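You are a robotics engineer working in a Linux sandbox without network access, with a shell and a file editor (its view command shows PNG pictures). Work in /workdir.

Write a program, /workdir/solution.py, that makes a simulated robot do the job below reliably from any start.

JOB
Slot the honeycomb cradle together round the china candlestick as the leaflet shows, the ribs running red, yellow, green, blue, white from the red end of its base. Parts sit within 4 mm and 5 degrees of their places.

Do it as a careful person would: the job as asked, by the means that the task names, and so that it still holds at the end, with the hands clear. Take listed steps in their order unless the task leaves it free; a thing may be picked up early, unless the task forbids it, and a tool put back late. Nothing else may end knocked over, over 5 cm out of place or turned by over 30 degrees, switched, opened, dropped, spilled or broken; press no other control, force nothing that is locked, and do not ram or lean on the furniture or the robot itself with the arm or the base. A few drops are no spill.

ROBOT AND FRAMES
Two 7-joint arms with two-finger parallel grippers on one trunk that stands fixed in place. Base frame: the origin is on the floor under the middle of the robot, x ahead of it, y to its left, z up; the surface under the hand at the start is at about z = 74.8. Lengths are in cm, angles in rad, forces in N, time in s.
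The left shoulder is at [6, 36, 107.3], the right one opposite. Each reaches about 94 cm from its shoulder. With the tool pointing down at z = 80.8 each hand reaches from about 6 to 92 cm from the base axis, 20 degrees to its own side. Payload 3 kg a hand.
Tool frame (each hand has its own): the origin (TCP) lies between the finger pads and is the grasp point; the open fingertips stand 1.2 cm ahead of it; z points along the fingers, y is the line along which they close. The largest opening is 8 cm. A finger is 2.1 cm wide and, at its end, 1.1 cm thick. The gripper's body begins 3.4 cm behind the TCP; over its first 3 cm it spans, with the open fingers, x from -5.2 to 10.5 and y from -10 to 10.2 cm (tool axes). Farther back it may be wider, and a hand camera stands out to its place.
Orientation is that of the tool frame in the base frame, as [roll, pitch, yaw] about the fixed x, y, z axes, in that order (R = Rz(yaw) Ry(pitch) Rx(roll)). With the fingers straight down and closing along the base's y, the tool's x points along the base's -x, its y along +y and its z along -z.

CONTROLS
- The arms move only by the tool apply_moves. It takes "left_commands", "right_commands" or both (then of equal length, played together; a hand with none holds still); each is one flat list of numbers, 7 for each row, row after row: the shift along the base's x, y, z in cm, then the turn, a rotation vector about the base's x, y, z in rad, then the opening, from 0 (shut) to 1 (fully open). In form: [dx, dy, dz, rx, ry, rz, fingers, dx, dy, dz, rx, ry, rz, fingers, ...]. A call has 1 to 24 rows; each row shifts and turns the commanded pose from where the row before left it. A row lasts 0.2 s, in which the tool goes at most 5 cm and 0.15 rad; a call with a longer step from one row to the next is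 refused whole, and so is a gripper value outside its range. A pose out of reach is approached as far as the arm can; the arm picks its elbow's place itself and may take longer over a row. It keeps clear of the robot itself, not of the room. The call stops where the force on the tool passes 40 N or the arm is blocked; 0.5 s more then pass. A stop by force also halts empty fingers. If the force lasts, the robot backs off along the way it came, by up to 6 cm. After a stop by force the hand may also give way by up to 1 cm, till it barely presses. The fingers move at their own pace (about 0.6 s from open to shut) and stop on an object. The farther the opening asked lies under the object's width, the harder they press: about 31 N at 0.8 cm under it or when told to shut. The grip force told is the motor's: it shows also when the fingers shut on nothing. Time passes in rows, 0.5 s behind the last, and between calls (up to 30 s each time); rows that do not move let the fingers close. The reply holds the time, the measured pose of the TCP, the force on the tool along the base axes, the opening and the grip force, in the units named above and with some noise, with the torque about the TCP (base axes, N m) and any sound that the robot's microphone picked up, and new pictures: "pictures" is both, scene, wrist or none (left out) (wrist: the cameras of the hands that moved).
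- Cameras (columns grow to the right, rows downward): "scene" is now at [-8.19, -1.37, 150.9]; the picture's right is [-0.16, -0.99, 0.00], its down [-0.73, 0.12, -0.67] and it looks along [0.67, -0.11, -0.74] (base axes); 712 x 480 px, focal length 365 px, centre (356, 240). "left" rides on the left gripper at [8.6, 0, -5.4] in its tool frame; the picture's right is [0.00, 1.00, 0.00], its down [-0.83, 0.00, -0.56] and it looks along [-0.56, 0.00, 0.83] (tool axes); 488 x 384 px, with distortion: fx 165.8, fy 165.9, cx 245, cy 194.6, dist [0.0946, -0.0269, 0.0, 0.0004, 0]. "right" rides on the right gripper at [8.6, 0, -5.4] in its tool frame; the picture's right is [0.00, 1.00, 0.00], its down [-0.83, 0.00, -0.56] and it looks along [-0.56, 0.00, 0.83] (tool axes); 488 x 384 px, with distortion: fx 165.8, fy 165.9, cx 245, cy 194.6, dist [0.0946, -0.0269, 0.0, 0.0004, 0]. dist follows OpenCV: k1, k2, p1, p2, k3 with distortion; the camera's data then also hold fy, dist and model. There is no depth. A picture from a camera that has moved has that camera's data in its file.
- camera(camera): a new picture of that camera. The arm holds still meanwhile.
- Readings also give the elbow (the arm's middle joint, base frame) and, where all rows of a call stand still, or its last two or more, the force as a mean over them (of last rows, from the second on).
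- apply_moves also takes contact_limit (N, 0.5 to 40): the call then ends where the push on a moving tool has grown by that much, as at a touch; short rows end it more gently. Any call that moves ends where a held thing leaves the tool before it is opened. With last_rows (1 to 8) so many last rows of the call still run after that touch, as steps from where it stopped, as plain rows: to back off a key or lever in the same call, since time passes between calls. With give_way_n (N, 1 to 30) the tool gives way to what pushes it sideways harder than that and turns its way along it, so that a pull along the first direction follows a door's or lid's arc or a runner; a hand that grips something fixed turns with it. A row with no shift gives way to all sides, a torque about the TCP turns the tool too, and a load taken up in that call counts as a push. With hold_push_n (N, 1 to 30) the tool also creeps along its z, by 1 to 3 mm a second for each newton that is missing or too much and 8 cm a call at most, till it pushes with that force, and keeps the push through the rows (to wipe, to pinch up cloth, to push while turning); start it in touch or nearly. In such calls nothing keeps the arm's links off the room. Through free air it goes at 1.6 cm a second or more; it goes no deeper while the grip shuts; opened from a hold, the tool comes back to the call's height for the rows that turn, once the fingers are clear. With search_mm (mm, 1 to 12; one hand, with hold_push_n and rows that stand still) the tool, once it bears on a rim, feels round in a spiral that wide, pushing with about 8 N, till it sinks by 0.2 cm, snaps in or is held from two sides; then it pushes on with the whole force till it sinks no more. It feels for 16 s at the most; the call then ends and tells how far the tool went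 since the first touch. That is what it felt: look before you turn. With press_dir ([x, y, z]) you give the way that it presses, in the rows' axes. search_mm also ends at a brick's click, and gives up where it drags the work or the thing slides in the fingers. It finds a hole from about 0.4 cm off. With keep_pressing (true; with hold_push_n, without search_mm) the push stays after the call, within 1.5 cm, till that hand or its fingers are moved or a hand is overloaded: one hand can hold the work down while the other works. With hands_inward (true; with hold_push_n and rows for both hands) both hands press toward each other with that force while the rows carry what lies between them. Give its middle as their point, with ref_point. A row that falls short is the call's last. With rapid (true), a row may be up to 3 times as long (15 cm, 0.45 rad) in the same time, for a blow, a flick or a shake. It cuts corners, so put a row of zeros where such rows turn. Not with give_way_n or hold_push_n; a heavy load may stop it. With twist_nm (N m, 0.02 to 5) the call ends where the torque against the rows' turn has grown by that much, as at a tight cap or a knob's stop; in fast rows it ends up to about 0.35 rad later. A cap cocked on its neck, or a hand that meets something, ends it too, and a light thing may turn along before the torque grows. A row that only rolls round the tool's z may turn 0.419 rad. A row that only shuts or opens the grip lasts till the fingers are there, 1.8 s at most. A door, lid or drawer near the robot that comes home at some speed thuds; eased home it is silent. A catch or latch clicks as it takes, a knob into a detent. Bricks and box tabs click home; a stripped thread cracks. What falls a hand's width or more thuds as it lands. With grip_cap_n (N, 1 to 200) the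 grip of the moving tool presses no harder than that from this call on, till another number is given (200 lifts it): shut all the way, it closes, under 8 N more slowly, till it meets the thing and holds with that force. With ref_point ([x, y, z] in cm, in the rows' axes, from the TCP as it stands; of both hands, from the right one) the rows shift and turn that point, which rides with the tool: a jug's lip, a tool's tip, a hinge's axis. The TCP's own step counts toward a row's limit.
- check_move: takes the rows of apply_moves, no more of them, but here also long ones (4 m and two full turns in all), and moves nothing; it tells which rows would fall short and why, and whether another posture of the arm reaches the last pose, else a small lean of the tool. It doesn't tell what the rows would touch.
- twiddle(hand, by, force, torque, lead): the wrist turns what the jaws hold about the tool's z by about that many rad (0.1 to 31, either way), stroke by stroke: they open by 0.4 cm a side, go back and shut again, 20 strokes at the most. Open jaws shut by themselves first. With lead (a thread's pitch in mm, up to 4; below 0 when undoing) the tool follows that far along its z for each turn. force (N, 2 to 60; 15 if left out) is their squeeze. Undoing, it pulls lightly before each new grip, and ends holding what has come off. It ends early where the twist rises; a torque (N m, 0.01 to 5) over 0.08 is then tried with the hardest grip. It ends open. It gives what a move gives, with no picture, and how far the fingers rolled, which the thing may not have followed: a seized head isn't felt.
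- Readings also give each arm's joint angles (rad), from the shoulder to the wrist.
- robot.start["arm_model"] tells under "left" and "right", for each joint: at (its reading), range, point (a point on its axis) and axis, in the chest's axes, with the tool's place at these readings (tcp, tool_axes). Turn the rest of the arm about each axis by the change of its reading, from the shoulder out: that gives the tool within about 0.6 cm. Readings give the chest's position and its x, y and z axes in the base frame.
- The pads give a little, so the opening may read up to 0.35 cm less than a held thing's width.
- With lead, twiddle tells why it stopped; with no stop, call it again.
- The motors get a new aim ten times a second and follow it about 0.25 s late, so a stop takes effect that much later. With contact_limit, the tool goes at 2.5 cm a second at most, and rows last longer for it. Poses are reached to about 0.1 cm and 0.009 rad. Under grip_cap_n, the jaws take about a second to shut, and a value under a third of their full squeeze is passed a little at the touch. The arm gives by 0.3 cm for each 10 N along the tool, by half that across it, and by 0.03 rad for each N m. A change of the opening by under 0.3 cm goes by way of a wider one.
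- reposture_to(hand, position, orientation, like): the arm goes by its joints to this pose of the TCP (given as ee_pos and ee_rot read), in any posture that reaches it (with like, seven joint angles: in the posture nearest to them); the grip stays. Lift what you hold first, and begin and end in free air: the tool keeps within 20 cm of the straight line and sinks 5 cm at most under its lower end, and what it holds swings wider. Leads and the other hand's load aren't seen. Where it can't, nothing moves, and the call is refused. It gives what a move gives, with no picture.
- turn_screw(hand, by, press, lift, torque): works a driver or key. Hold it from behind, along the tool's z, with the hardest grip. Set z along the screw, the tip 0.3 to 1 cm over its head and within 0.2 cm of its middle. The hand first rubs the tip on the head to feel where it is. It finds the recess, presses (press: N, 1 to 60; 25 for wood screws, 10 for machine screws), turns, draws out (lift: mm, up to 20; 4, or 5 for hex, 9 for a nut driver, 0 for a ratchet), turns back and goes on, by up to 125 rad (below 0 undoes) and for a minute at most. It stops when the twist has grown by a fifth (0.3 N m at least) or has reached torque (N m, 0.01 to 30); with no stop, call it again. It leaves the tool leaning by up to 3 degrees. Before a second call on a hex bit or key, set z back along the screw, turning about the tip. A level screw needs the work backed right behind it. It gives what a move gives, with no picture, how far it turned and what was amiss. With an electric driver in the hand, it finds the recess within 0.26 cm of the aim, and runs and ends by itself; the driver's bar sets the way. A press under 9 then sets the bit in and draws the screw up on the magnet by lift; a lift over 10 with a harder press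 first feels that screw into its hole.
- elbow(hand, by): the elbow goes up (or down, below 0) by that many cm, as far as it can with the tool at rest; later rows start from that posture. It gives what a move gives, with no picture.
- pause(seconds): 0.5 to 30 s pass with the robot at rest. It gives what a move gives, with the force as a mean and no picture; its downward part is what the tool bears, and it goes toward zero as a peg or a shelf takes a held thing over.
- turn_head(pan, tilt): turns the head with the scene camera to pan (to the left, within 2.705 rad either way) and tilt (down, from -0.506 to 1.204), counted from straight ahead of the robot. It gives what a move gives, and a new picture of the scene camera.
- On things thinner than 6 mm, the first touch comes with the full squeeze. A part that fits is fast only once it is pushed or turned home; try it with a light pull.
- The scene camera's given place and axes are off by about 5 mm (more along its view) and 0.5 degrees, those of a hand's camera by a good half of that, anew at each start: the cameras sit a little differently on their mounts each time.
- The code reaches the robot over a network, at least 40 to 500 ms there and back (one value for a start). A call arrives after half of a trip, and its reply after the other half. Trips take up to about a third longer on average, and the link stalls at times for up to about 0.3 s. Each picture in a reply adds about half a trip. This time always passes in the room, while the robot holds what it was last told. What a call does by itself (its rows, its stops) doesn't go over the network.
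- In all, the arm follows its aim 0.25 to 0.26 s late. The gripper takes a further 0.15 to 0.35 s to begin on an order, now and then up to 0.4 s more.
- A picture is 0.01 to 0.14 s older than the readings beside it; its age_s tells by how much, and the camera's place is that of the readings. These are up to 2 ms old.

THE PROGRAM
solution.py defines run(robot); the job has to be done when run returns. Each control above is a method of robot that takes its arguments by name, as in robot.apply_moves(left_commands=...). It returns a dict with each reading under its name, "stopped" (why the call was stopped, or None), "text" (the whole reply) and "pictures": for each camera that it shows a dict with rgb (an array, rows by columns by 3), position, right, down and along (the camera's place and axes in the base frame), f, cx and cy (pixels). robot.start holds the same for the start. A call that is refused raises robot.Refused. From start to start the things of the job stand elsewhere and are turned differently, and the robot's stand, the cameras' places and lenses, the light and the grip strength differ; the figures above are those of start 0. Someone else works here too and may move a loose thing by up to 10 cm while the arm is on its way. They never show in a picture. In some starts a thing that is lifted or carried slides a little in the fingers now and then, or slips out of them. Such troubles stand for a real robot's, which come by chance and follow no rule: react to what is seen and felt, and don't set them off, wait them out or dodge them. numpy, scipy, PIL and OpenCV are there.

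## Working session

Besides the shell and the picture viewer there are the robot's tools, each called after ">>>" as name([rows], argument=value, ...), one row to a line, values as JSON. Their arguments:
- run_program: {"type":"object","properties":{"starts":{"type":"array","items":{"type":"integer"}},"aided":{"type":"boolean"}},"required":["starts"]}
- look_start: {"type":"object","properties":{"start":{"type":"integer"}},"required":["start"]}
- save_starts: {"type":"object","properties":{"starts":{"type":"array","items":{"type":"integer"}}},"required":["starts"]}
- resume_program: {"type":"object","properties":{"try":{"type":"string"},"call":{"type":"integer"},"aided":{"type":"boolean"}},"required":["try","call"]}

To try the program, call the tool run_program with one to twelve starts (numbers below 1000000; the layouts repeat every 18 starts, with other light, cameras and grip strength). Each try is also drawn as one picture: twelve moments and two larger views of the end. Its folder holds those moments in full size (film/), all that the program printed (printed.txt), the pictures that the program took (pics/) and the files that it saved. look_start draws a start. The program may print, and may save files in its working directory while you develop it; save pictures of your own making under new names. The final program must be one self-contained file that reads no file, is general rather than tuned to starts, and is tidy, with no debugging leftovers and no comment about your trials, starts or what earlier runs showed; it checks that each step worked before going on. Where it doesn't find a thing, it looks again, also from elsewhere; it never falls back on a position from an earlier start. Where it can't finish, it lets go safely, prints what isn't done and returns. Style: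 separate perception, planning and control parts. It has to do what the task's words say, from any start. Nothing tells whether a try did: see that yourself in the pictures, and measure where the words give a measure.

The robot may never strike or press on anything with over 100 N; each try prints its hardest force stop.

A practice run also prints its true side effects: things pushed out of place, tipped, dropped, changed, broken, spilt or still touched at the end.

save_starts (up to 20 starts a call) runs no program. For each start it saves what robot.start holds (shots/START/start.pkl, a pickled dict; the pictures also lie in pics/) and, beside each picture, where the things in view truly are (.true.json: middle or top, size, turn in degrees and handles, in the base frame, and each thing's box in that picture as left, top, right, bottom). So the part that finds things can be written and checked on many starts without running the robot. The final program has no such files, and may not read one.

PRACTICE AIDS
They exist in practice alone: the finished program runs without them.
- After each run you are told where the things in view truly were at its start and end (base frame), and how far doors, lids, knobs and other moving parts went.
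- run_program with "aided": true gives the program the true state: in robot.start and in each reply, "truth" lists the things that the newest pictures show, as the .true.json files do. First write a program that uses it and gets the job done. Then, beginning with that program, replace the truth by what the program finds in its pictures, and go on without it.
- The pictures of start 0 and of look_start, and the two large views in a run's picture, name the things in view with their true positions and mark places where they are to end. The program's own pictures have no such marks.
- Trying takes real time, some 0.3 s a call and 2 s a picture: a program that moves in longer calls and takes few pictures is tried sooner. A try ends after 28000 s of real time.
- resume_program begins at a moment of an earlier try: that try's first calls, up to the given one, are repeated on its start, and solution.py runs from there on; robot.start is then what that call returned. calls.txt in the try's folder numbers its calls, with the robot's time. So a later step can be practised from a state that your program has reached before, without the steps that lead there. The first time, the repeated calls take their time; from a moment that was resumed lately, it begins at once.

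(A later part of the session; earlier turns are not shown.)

View /workdir/v/sc0.png

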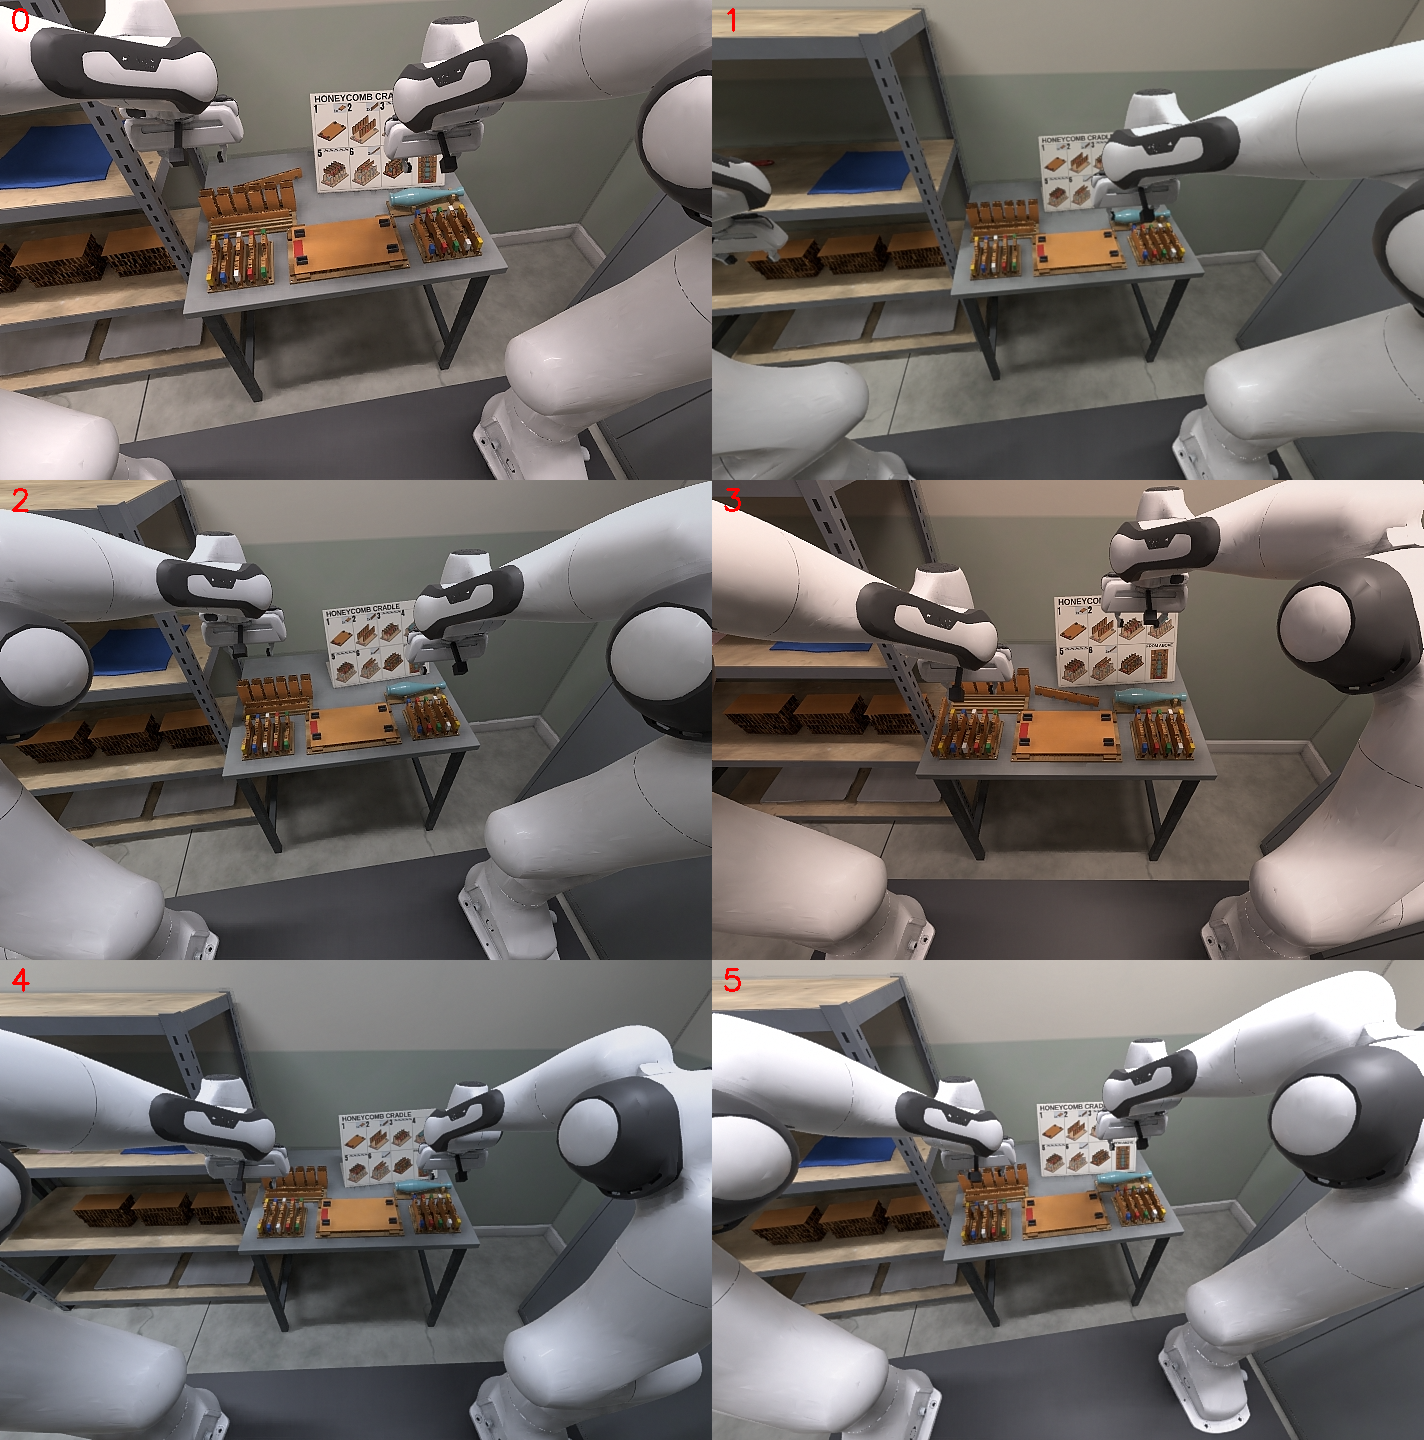

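View /workdir/v/sc1.png

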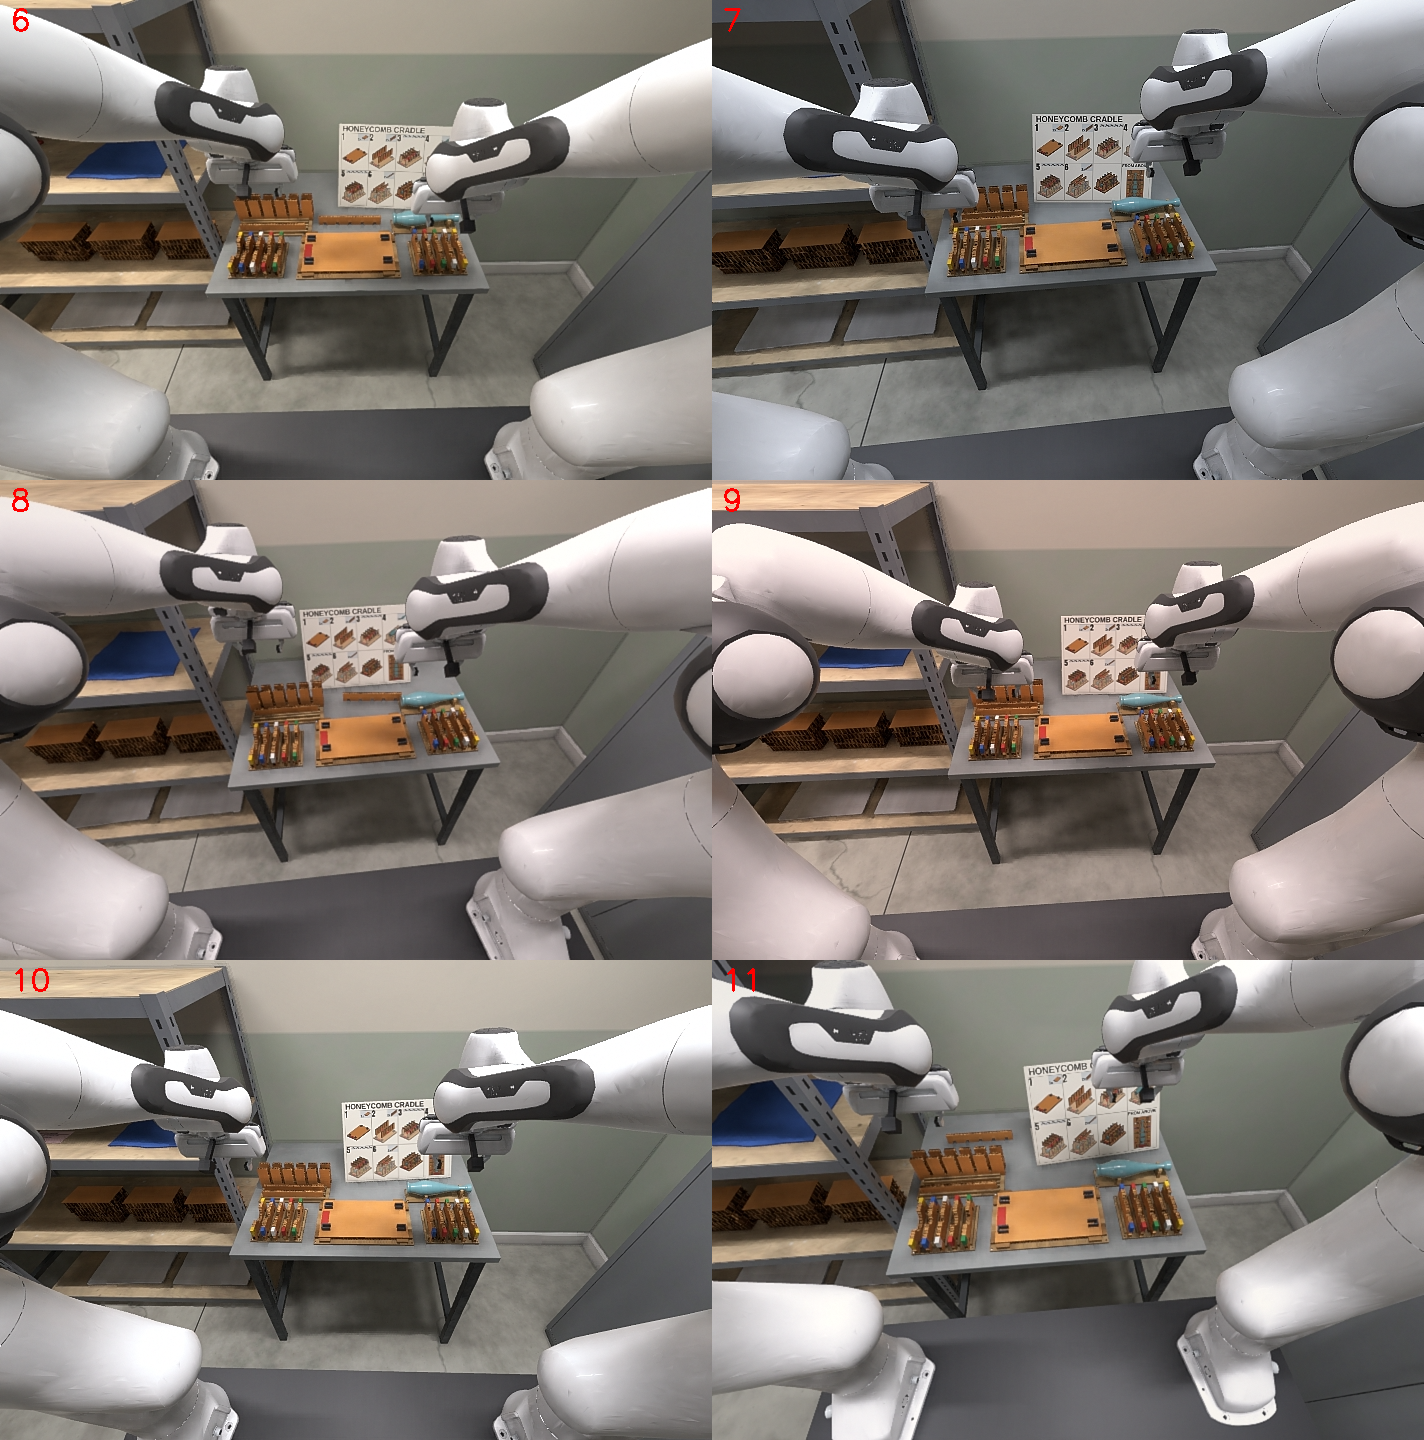

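View /workdir/v/sc2.png

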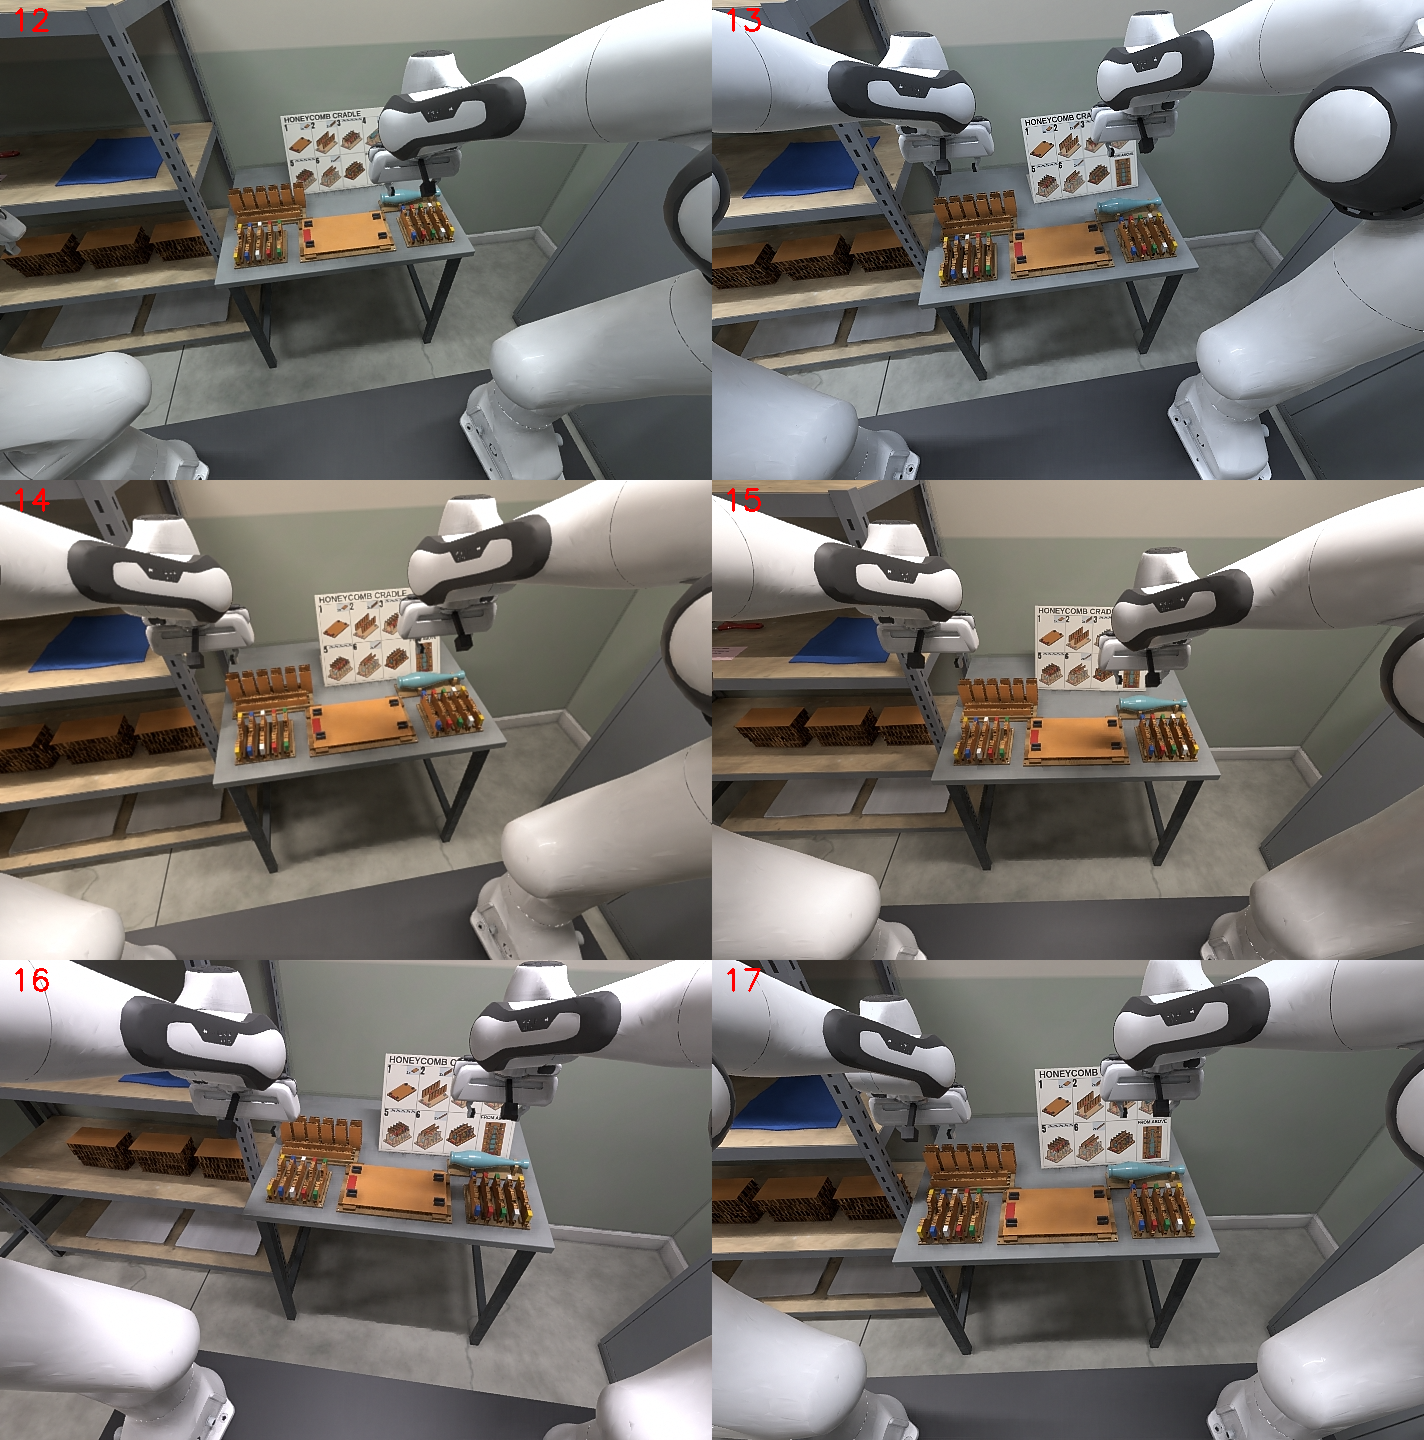

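```bash
cd /workdir; mkdir -p dev; cat > dev/lib0.py <<'EOF'
import numpy as np, pickle, json
from scipy.spatial.transform import Rotation as Rot
DOWN=np.array([[-1,0,0],[0,1,0],[0,0,-1.]])
def rz(a): return Rot.from_euler('z',a,degrees=True).as_matrix()
def ry(a): return Rot.from_euler('y',a,degrees=True).as_matrix()
def rx(a): return Rot.from_euler('x',a,degrees=True).as_matrix()
class Bot:
    def __init__(s,robot):
        s.r=robot; s.st=dict(robot.start); s.g={'left':1.0,'right':1.0}; s.n=0
    def pose(s,h):
        return np.array(s.st[h+'_ee_pos'],float), Rot.from_euler('xyz',s.st[h+'_ee_rot']).as_matrix()
    def upd(s,o):
        s.st.update(o); return o
    def go(s,h,p,R=None,g=None,step=4.0,**kw):
        p0,R0=s.pose(h)
        if R is None: R=R0
        if g is not None: s.g[h]=g
        d=np.array(p,float)-p0; w=Rot.from_matrix(R@R0.T).as_rotvec()
        n=int(max(1,np.ceil(np.linalg.norm(d)/step),np.ceil(np.linalg.norm(w)/0.13)))
        row=list(d/n)+list(w/n)+[s.g[h]]
        while n>0:
            k=min(n,24); n-=k
            o=s.upd(s.r.apply_moves(**{h+'_commands':[float(x) for x in row*k]},**kw))
            if o['stopped']: print('STOP',o['stopped']); break
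        p1,R1=s.pose(h)
        print(h,'to',np.round(p,2),'err',np.round(p1-p,2),np.round(Rot.from_matrix(R1@R.T).as_rotvec(),3),'F',o[h+'_ft_force'],'w',o[h+'_grip_width'],'q',o[h+'_joint angles'])
        return o
    def pic(s,c,name):
        o=s.r.camera(camera=c)
        p=o['pictures'][c]
        pickle.dump({'pic':p,'st':{k:v for k,v in s.st.items() if k not in('pictures',)},'truth':o.get('truth')},open(f'{name}.pkl','wb'))
        return p
EOF
cat dev/lib0.py > solution.py; cat >> solution.py <<'EOF'
def run(robot):
    b=Bot(robot)
    print(robot.start.get('truth'))
    b.go('right',[58,-27,100],ry(-35)@DOWN)
    o=robot.camera(camera='right'); print({k:v for k,v in o.items() if k!='pictures'})
    b.pic('right','leaf0')
    b.go('right',[78,-20,96],ry(-35)@DOWN)
    b.pic('right','leaf1')
    b.go('right',[78,-33,96],ry(-35)@DOWN)
    b.pic('right','leaf2')
    b.go('right',[58,-38,98],DOWN)
    b.pic('right','up0')
    b.go('right',[58,-38,86],DOWN)
    b.pic('right','up1')
    b.go('right',[72,-38,88],DOWN)
    b.pic('right','cs0')
    b.go('right',[60,-10,90],DOWN)
    b.pic('right','base0')
    b.go('right',[53,-38,104],DOWN)
    b.go('left',[58,19,86],DOWN)
    b.pic('left','lo0')
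    b.go('left',[72,16,90],DOWN)
    b.pic('left','wall0')
    b.go('left',[85,12,90],DOWN)
    b.pic('left','rail0')
    b.go('left',[55,19,100],DOWN)
EOF
```

```text
(no output)
```

>>> run_program(starts=[0], aided=true)

```text
start 0: the program ran to its end; ended at 24 s after 23 calls; force stops 0; side effects: none; picture: runs/002_start0/film.png
truly, at the start (base frame, cm): slotted side wall middle [75.5, 16.5, 79.4], turned -90.0 degrees; slotted top rail middle [89.9, 11.2, 75.8], turned 107.0 degrees; slotted side wall middle [78.6, 16.5, 79.4], turned -90.0 degrees; slotted top rail middle [72.4, 16.5, 76.6], turned -90.0 degrees; red-taped lower rib middle [56.5, 15.7, 77.3], turned 0.0 degrees; yellow-taped lower rib middle [56.5, 25.6, 77.3], turned 0.0 degrees; green-taped lower rib middle [56.5, 12.4, 77.3], turned 0.0 degrees; blue-taped lower rib middle [56.5, 22.3, 77.3], turned 0.0 degrees; white-taped lower rib middle [56.5, 19.0, 77.3], turned 0.0 degrees; red-taped upper rib middle [56.5, -34.7, 77.4], turned 0.0 degrees; yellow-taped upper rib middle [56.5, -44.6, 77.4], turned 0.0 degrees; green-taped upper rib middle [56.5, -38.0, 77.4], turned 0.0 degrees; blue-taped upper rib middle [56.5, -31.4, 77.4], turned 0.0 degrees; white-taped upper rib middle [56.5, -41.3, 77.4], turned 0.0 degrees; china candlestick middle [71.5, -36.7, 78.3], turned -9.0 degrees; cradle base middle [58.3, -9.5, 76.3], turned -90.0 degrees
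truly, at the end (base frame, cm): slotted side wall middle [75.5, 16.5, 79.4], turned -90.0 degrees; slotted top rail middle [89.9, 11.2, 75.8], turned 107.0 degrees; slotted side wall middle [78.6, 16.5, 79.4], turned -90.0 degrees; slotted top rail middle [72.4, 16.5, 76.6], turned -90.0 degrees; red-taped lower rib middle [56.5, 15.7, 77.3], turned 0.0 degrees; yellow-taped lower rib middle [56.5, 25.6, 77.3], turned 0.0 degrees; green-taped lower rib middle [56.5, 12.4, 77.3], turned 0.0 degrees; blue-taped lower rib middle [56.5, 22.3, 77.3], turned 0.0 degrees; white-taped lower rib middle [56.5, 19.0, 77.3], turned 0.0 degrees; red-taped upper rib middle [56.5, -34.7, 77.4], turned 0.0 degrees; yellow-taped upper rib middle [56.5, -44.6, 77.4], turned 0.0 degrees; green-taped upper rib middle [56.5, -38.0, 77.4], turned 0.0 degrees; blue-taped upper rib middle [56.5, -31.4, 77.4], turned 0.0 degrees; white-taped upper rib middle [56.5, -41.3, 77.4], turned 0.0 degrees; china candlestick middle [71.5, -36.7, 78.3], turned -9.0 degrees; cradle base middle [58.3, -9.5, 76.3], turned -90.0 degrees
 'foot_top_z': [74.8, 80.0]}, {'name': 'yellow-taped upper rib', 'centre': [56.5, -44.6, 77.4], 'size': [15.0, 1.0, 5.2], 'yaw': 0.0, 'tilt': 0, 'foot_top_z': [74.8, 80.0]}, {'name': 'green-taped upper rib', 'centre': [56.5, -38.0, 77.4], 'size': [15.0, 1.0, 5.2], 'yaw': 0.0, 'tilt': 0, 'foot_top_z': [74.8, 80.0]}, {'name': 'blue-taped upper rib', 'centre': [56.5, -31.4, 77.4], 'size': [15.0, 1.0, 5.2], 'yaw': 0.0, 'tilt': 0, 'foot_top_z': [74.8, 80.0]}, {'name': 'white-taped upper rib', 'centre': [56.5, -41.3, 77.4], 'size': [15.0, 1.0, 5.2], 'yaw': 0.0, 'tilt': 0, 'foot_top_z': [74.8, 80.0]}, {'name': 'china candlestick', 'centre': [71.5, -36.7, 78.3], 'size': [5.8, 5.8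, 23.0], 'yaw': -9.0, 'tilt': 90, 'foot_top_z': [75.4, 81.2]}, {'name': 'cradle base', 'centre': [58.3, -9.5, 76.3], 'size': [29.0, 17.0, 3.1], 'yaw': -90.0, 'tilt': 0, 'foot_top_z': [74.8, 77.9]}]}
right to [ 78 -20  96] err [-0.05 -0.01  0.  ] [ 0.001  0.003 -0.003] F [-0.4, -0.2, 0.1] w 8.01 q [-0.141, 0.555, 0.361, 1.803, -0.923, 0.314, 0.93]
right to [ 78 -33  96] err [-0.03  0.11 -0.07] [ 0.001 -0.     0.01 ] F [0.0, 0.9, -1.0] w 8.01 q [-0.421, 0.534, 0.436, 1.895, -0.833, 0.202, 0.658]
right to [ 58 -38  98] err [-0.05 -0.15 -0.04] [-0.002 -0.014  0.002] F [-0.4, 0.3, 0.2] w 8.01 q [-0.956, 0.047, 0.918, 2.292, -0.052, 0.808, -0.005]
right to [ 58 -38  86] err [0.01 0.08 0.06] [-0.004  0.012 -0.007] F [0.3, 0.2, -0.4] w 8.01 q [-0.812, 0.384, 0.747, 2.302, -0.464, 0.614, 0.297]
right to [ 72 -38  88] err [0.02 0.04 0.05] [-0.002  0.005  0.002] F [-0.6, 0.3, 0.4] w 8.01 q [-0.604, 0.693, 0.66, 1.745, -0.527, 0.894, 0.284]
right to [ 60 -10  90] err [ 0.12  0.03 -0.01] [ 0.004 -0.003  0.006] F [-0.4, 0.1, 1.1] w 8.01 q [-0.297, 0.524, 0.784, 2.007, -0.508, 0.808, 0.777]
right to [ 53 -38 104] err [-0.09  0.02 -0.02] [-0.001 -0.009 -0.001] F [-0.5, 0.6, -0.4] w 8.01 q [-0.817, -0.274, 0.749, 2.377, 0.227, 0.97, -0.216]
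left to [58 19 86] err [-0.07 -0.01 -0.05] [0.001 0.    0.002] F [-1.0, 0.1, 0.7] w 8.02 q [0.225, 0.335, 0.087, 2.236, -0.052, 0.572, 0.354]
left to [72 16 90] err [ 0.15 -0.03 -0.09] [0.002 0.004 0.001] F [0.2, -0.2, 0.0] w 8.02 q [0.23, 0.627, 0.077, 1.616, -0.058, 0.904, 0.328]
left to [85 12 90] err [-1.76  0.59  0.06] [-0.002 -0.003  0.001] F [0.0, -0.3, -0.5] w 8.02 q [0.274, 1.227, 0.063, 0.543, -0.061, 1.368, 0.307]
left to [ 55  19 100] err [ 0.12 -0.04 -0.05] [ 0.001 -0.003  0.001] F [-0.2, 0.6, 0.6] w 8.02 q [0.23, 0.003, 0.105, 2.264, -0.002, 0.871, 0.335]
```

```bash
cd /workdir; ls -R runs/002_start0 | head -80; cat runs/002_start0/calls.txt; head -c 3000 runs/002_start0/printed.txt | tail -c 1500;  grep -o "'text': .*'time_s'" runs/002_start0/printed.txt | head -c 2000
```

```text
runs/002_start0:
base0.pkl
calls.txt
cs0.pkl
film
film.png
leaf0.pkl
leaf1.pkl
leaf2.pkl
lo0.pkl
pics
printed.txt
rail0.pkl
solution.py
up0.pkl
up1.pkl
wall0.pkl

runs/002_start0/film:
00_0s.png
01_0s.png
02_6s.png
03_6s.png
04_11s.png
05_11s.png
06_18s.png
07_18s.png
08_24s.png
09_24s.png
10_24s.png
11_24s.png

runs/002_start0/pics:
000_left.json
000_left.png
000_right.json
000_right.png
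000_scene.json
000_scene.png
002_right.json
002_right.png
003_right.json
003_right.png
005_right.json
005_right.png
008_right.json
008_right.png
010_right.json
010_right.png
012_right.json
012_right.png
014_right.json
014_right.png
017_right.json
017_right.png
021_left.json
021_left.png
023_left.json
023_left.png
025_left.json
025_left.png
1 1.9 s apply_moves
2 2.0 s camera
3 2.1 s camera
4 4.0 s apply_moves
5 4.1 s camera
6 5.7 s apply_moves
7 5.8 s camera
8 7.7 s apply_moves
9 7.7 s camera
10 9.1 s apply_moves
11 9.2 s camera
12 10.7 s apply_moves
13 10.8 s camera
14 13.2 s apply_moves
15 13.2 s camera
16 15.7 s apply_moves
17 17.5 s apply_moves
18 17.6 s camera
19 19.1 s apply_moves
20 19.2 s camera
21 20.7 s apply_moves
22 20.8 s camera
23 24.2 s apply_moves
'yaw': 0.0, 'tilt': 0, 'foot_top_z': [74.8, 80.0]}, {'name': 'green-taped upper rib', 'centre': [56.5, -38.0, 77.4], 'size': [15.0, 1.0, 5.2], 'yaw': 0.0, 'tilt': 0, 'foot_top_z': [74.8, 80.0]}, {'name': 'blue-taped upper rib', 'centre': [56.5, -31.4, 77.4], 'size': [15.0, 1.0, 5.2], 'yaw': 0.0, 'tilt': 0, 'foot_top_z': [74.8, 80.0]}, {'name': 'white-taped upper rib', 'centre': [56.5, -41.3, 77.4], 'size': [15.0, 1.0, 5.2], 'yaw': 0.0, 'tilt': 0, 'foot_top_z': [74.8, 80.0]}, {'name': 'china candlestick', 'centre': [71.5, -36.7, 78.3], 'size': [5.8, 5.8, 23.0], 'yaw': -9.0, 'tilt': 90, 'foot_top_z': [75.4, 81.2]}, {'name': 'cradle base', 'centre': [58.3, -9.5, 76.3], 'size': [29.0, 17.0, 3.1], 'yaw': -90.0, 'tilt': 0, 'foot_top_z': [74.8, 77.9]}]
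right to [ 58 -27 100] err [0.03 0.   0.01] [ 0.001 -0.    -0.003] F [-0.8, 0.3, 0.6] w 8.01 q [-0.211, -0.082, 0.286, 2.585, -0.714, 0.035, 0.791]
{'stopped': None, 'text': 'taken', 'taken': '', 'truth': [{'name': 'slotted side wall', 'centre': [75.5, 16.5, 79.4], 'size': [26.6, 1.0, 9.2], 'yaw': -90.0, 'tilt': 0, 'foot_top_z': [74.8, 84.0]}, {'name': 'slotted top rail', 'centre': [89.9, 11.2, 75.8], 'size': [22.4, 1.0, 3.6], 'yaw': 107.0, 'tilt': 0, 'foot_top_z': [74.0, 77.6]}, {'name': 'slotted side wall', 'centre': [78.6, 16.5, 79.4], 'size': [26.6, 1.0, 9.2], 'yaw': -90.0, 'tilt': 0, 'foot_top_z': [74.8, 84.0]}, {'name': 'slotted top rail', 'centre': [72.4, 16.5, 76.6], 'size': [22.4, 1.0, 3.6], 'yaw': -90.0, 'tilt': 0, 'foot_top
```

View /workdir/runs/002_start0/film.png

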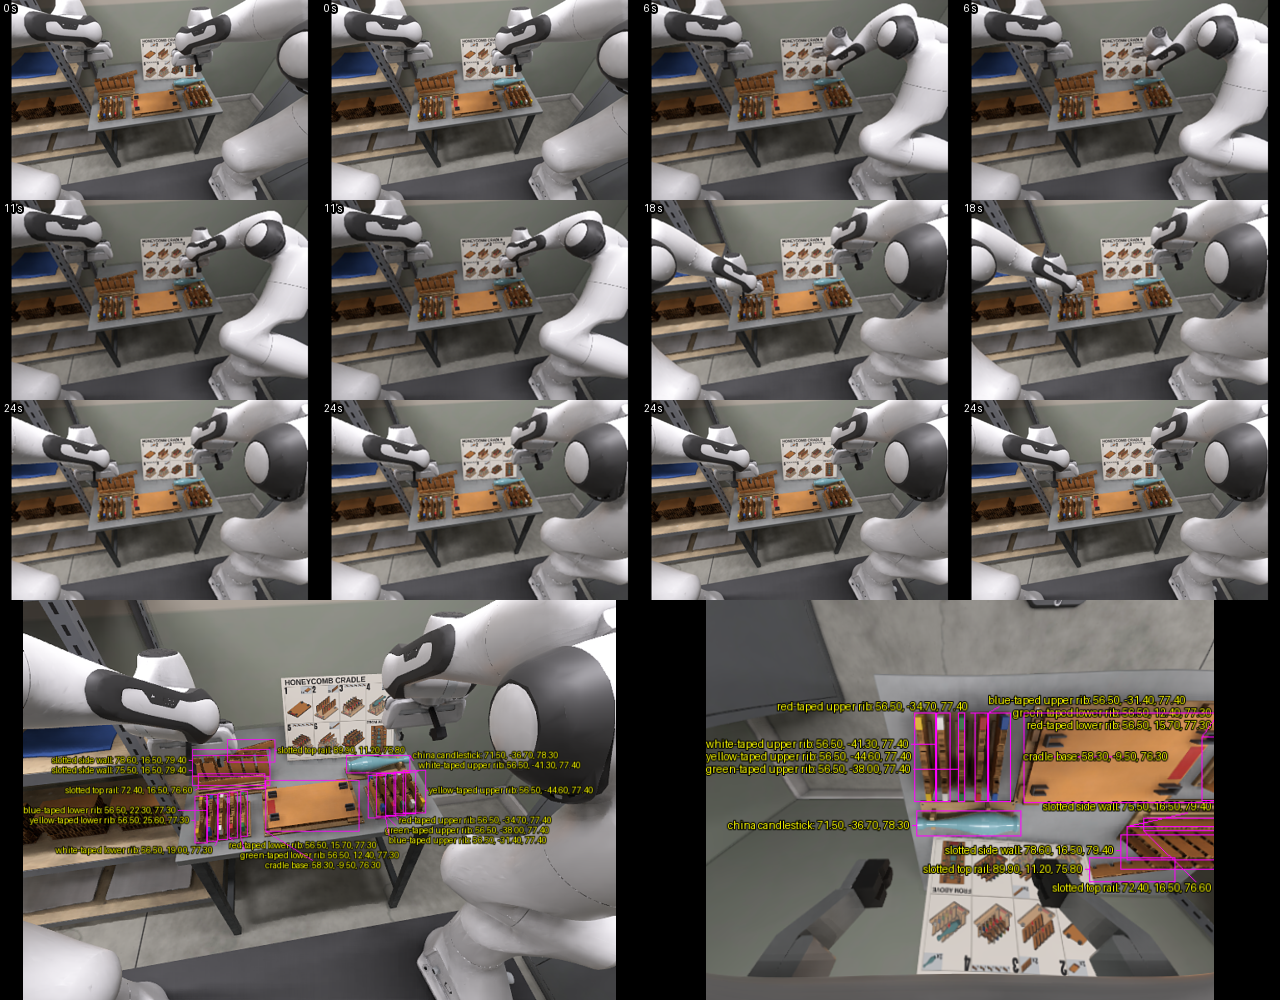

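```bash
cd /workdir; cat > dev/show.py <<'EOF'
import sys,pickle,cv2,numpy as np
# usage: show.py out scale cols files...   (rotates by 180)
out,sc,cols=sys.argv[1],float(sys.argv[2]),int(sys.argv[3])
ims=[]
for f in sys.argv[4:]:
    if f.endswith('.pkl'):
        d=pickle.load(open(f,'rb')); im=d['pic']['rgb'][:,:,::-1]
    else: im=cv2.imread(f)
    if im.shape[1]==488: im=im[::-1,::-1]
    im=cv2.resize(np.ascontiguousarray(im),None,fx=sc,fy=sc,interpolation=cv2.INTER_CUBIC)
    cv2.putText(im,f.split('/')[-1][:-4],(5,18),0,0.6,(0,255,255),1)
    ims.append(im)
H=max(i.shape[0] for i in ims);W=max(i.shape[1] for i in ims)
ims=[cv2.copyMakeBorder(i,0,H-i.shape[0],0,W-i.shape[1],0) for i in ims]
while len(ims)%cols: ims.append(np.zeros_like(ims[0]))
cv2.imwrite(out,np.vstack([np.hstack(ims[i:i+cols]) for i in range(0,len(ims),cols)]))
EOF
R=runs/002_start0; python3 dev/show.py v/a.png 3 1 $R/leaf1.pkl;  python3 dev/show.py v/b.png 3 1 $R/leaf2.pkl
```

```text
(no output)
```

View /workdir/v/a.png

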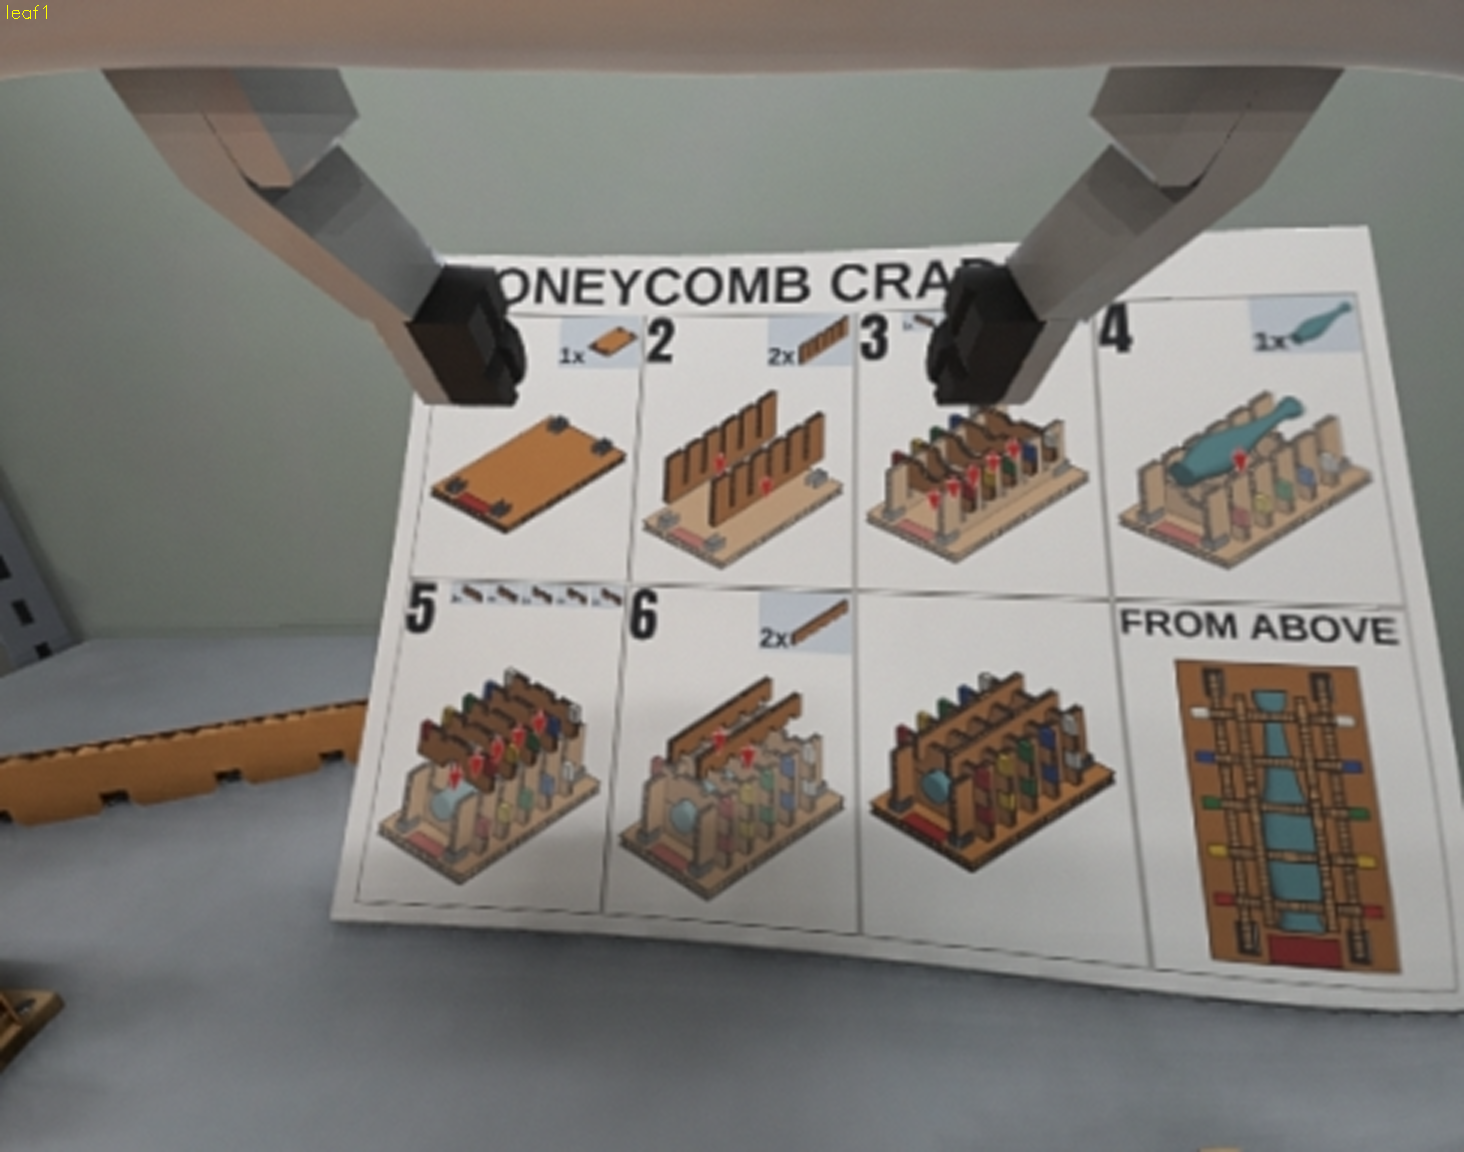

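```bash
cd /workdir; R=runs/002_start0; python3 dev/show.py v/a.png 2 2 $R/up0.pkl $R/up1.pkl $R/cs0.pkl $R/base0.pkl;  python3 dev/show.py v/c.png 2 2 $R/lo0.pkl $R/wall0.pkl $R/rail0.pkl $R/leaf2.pkl
```

```text
(no output)
```

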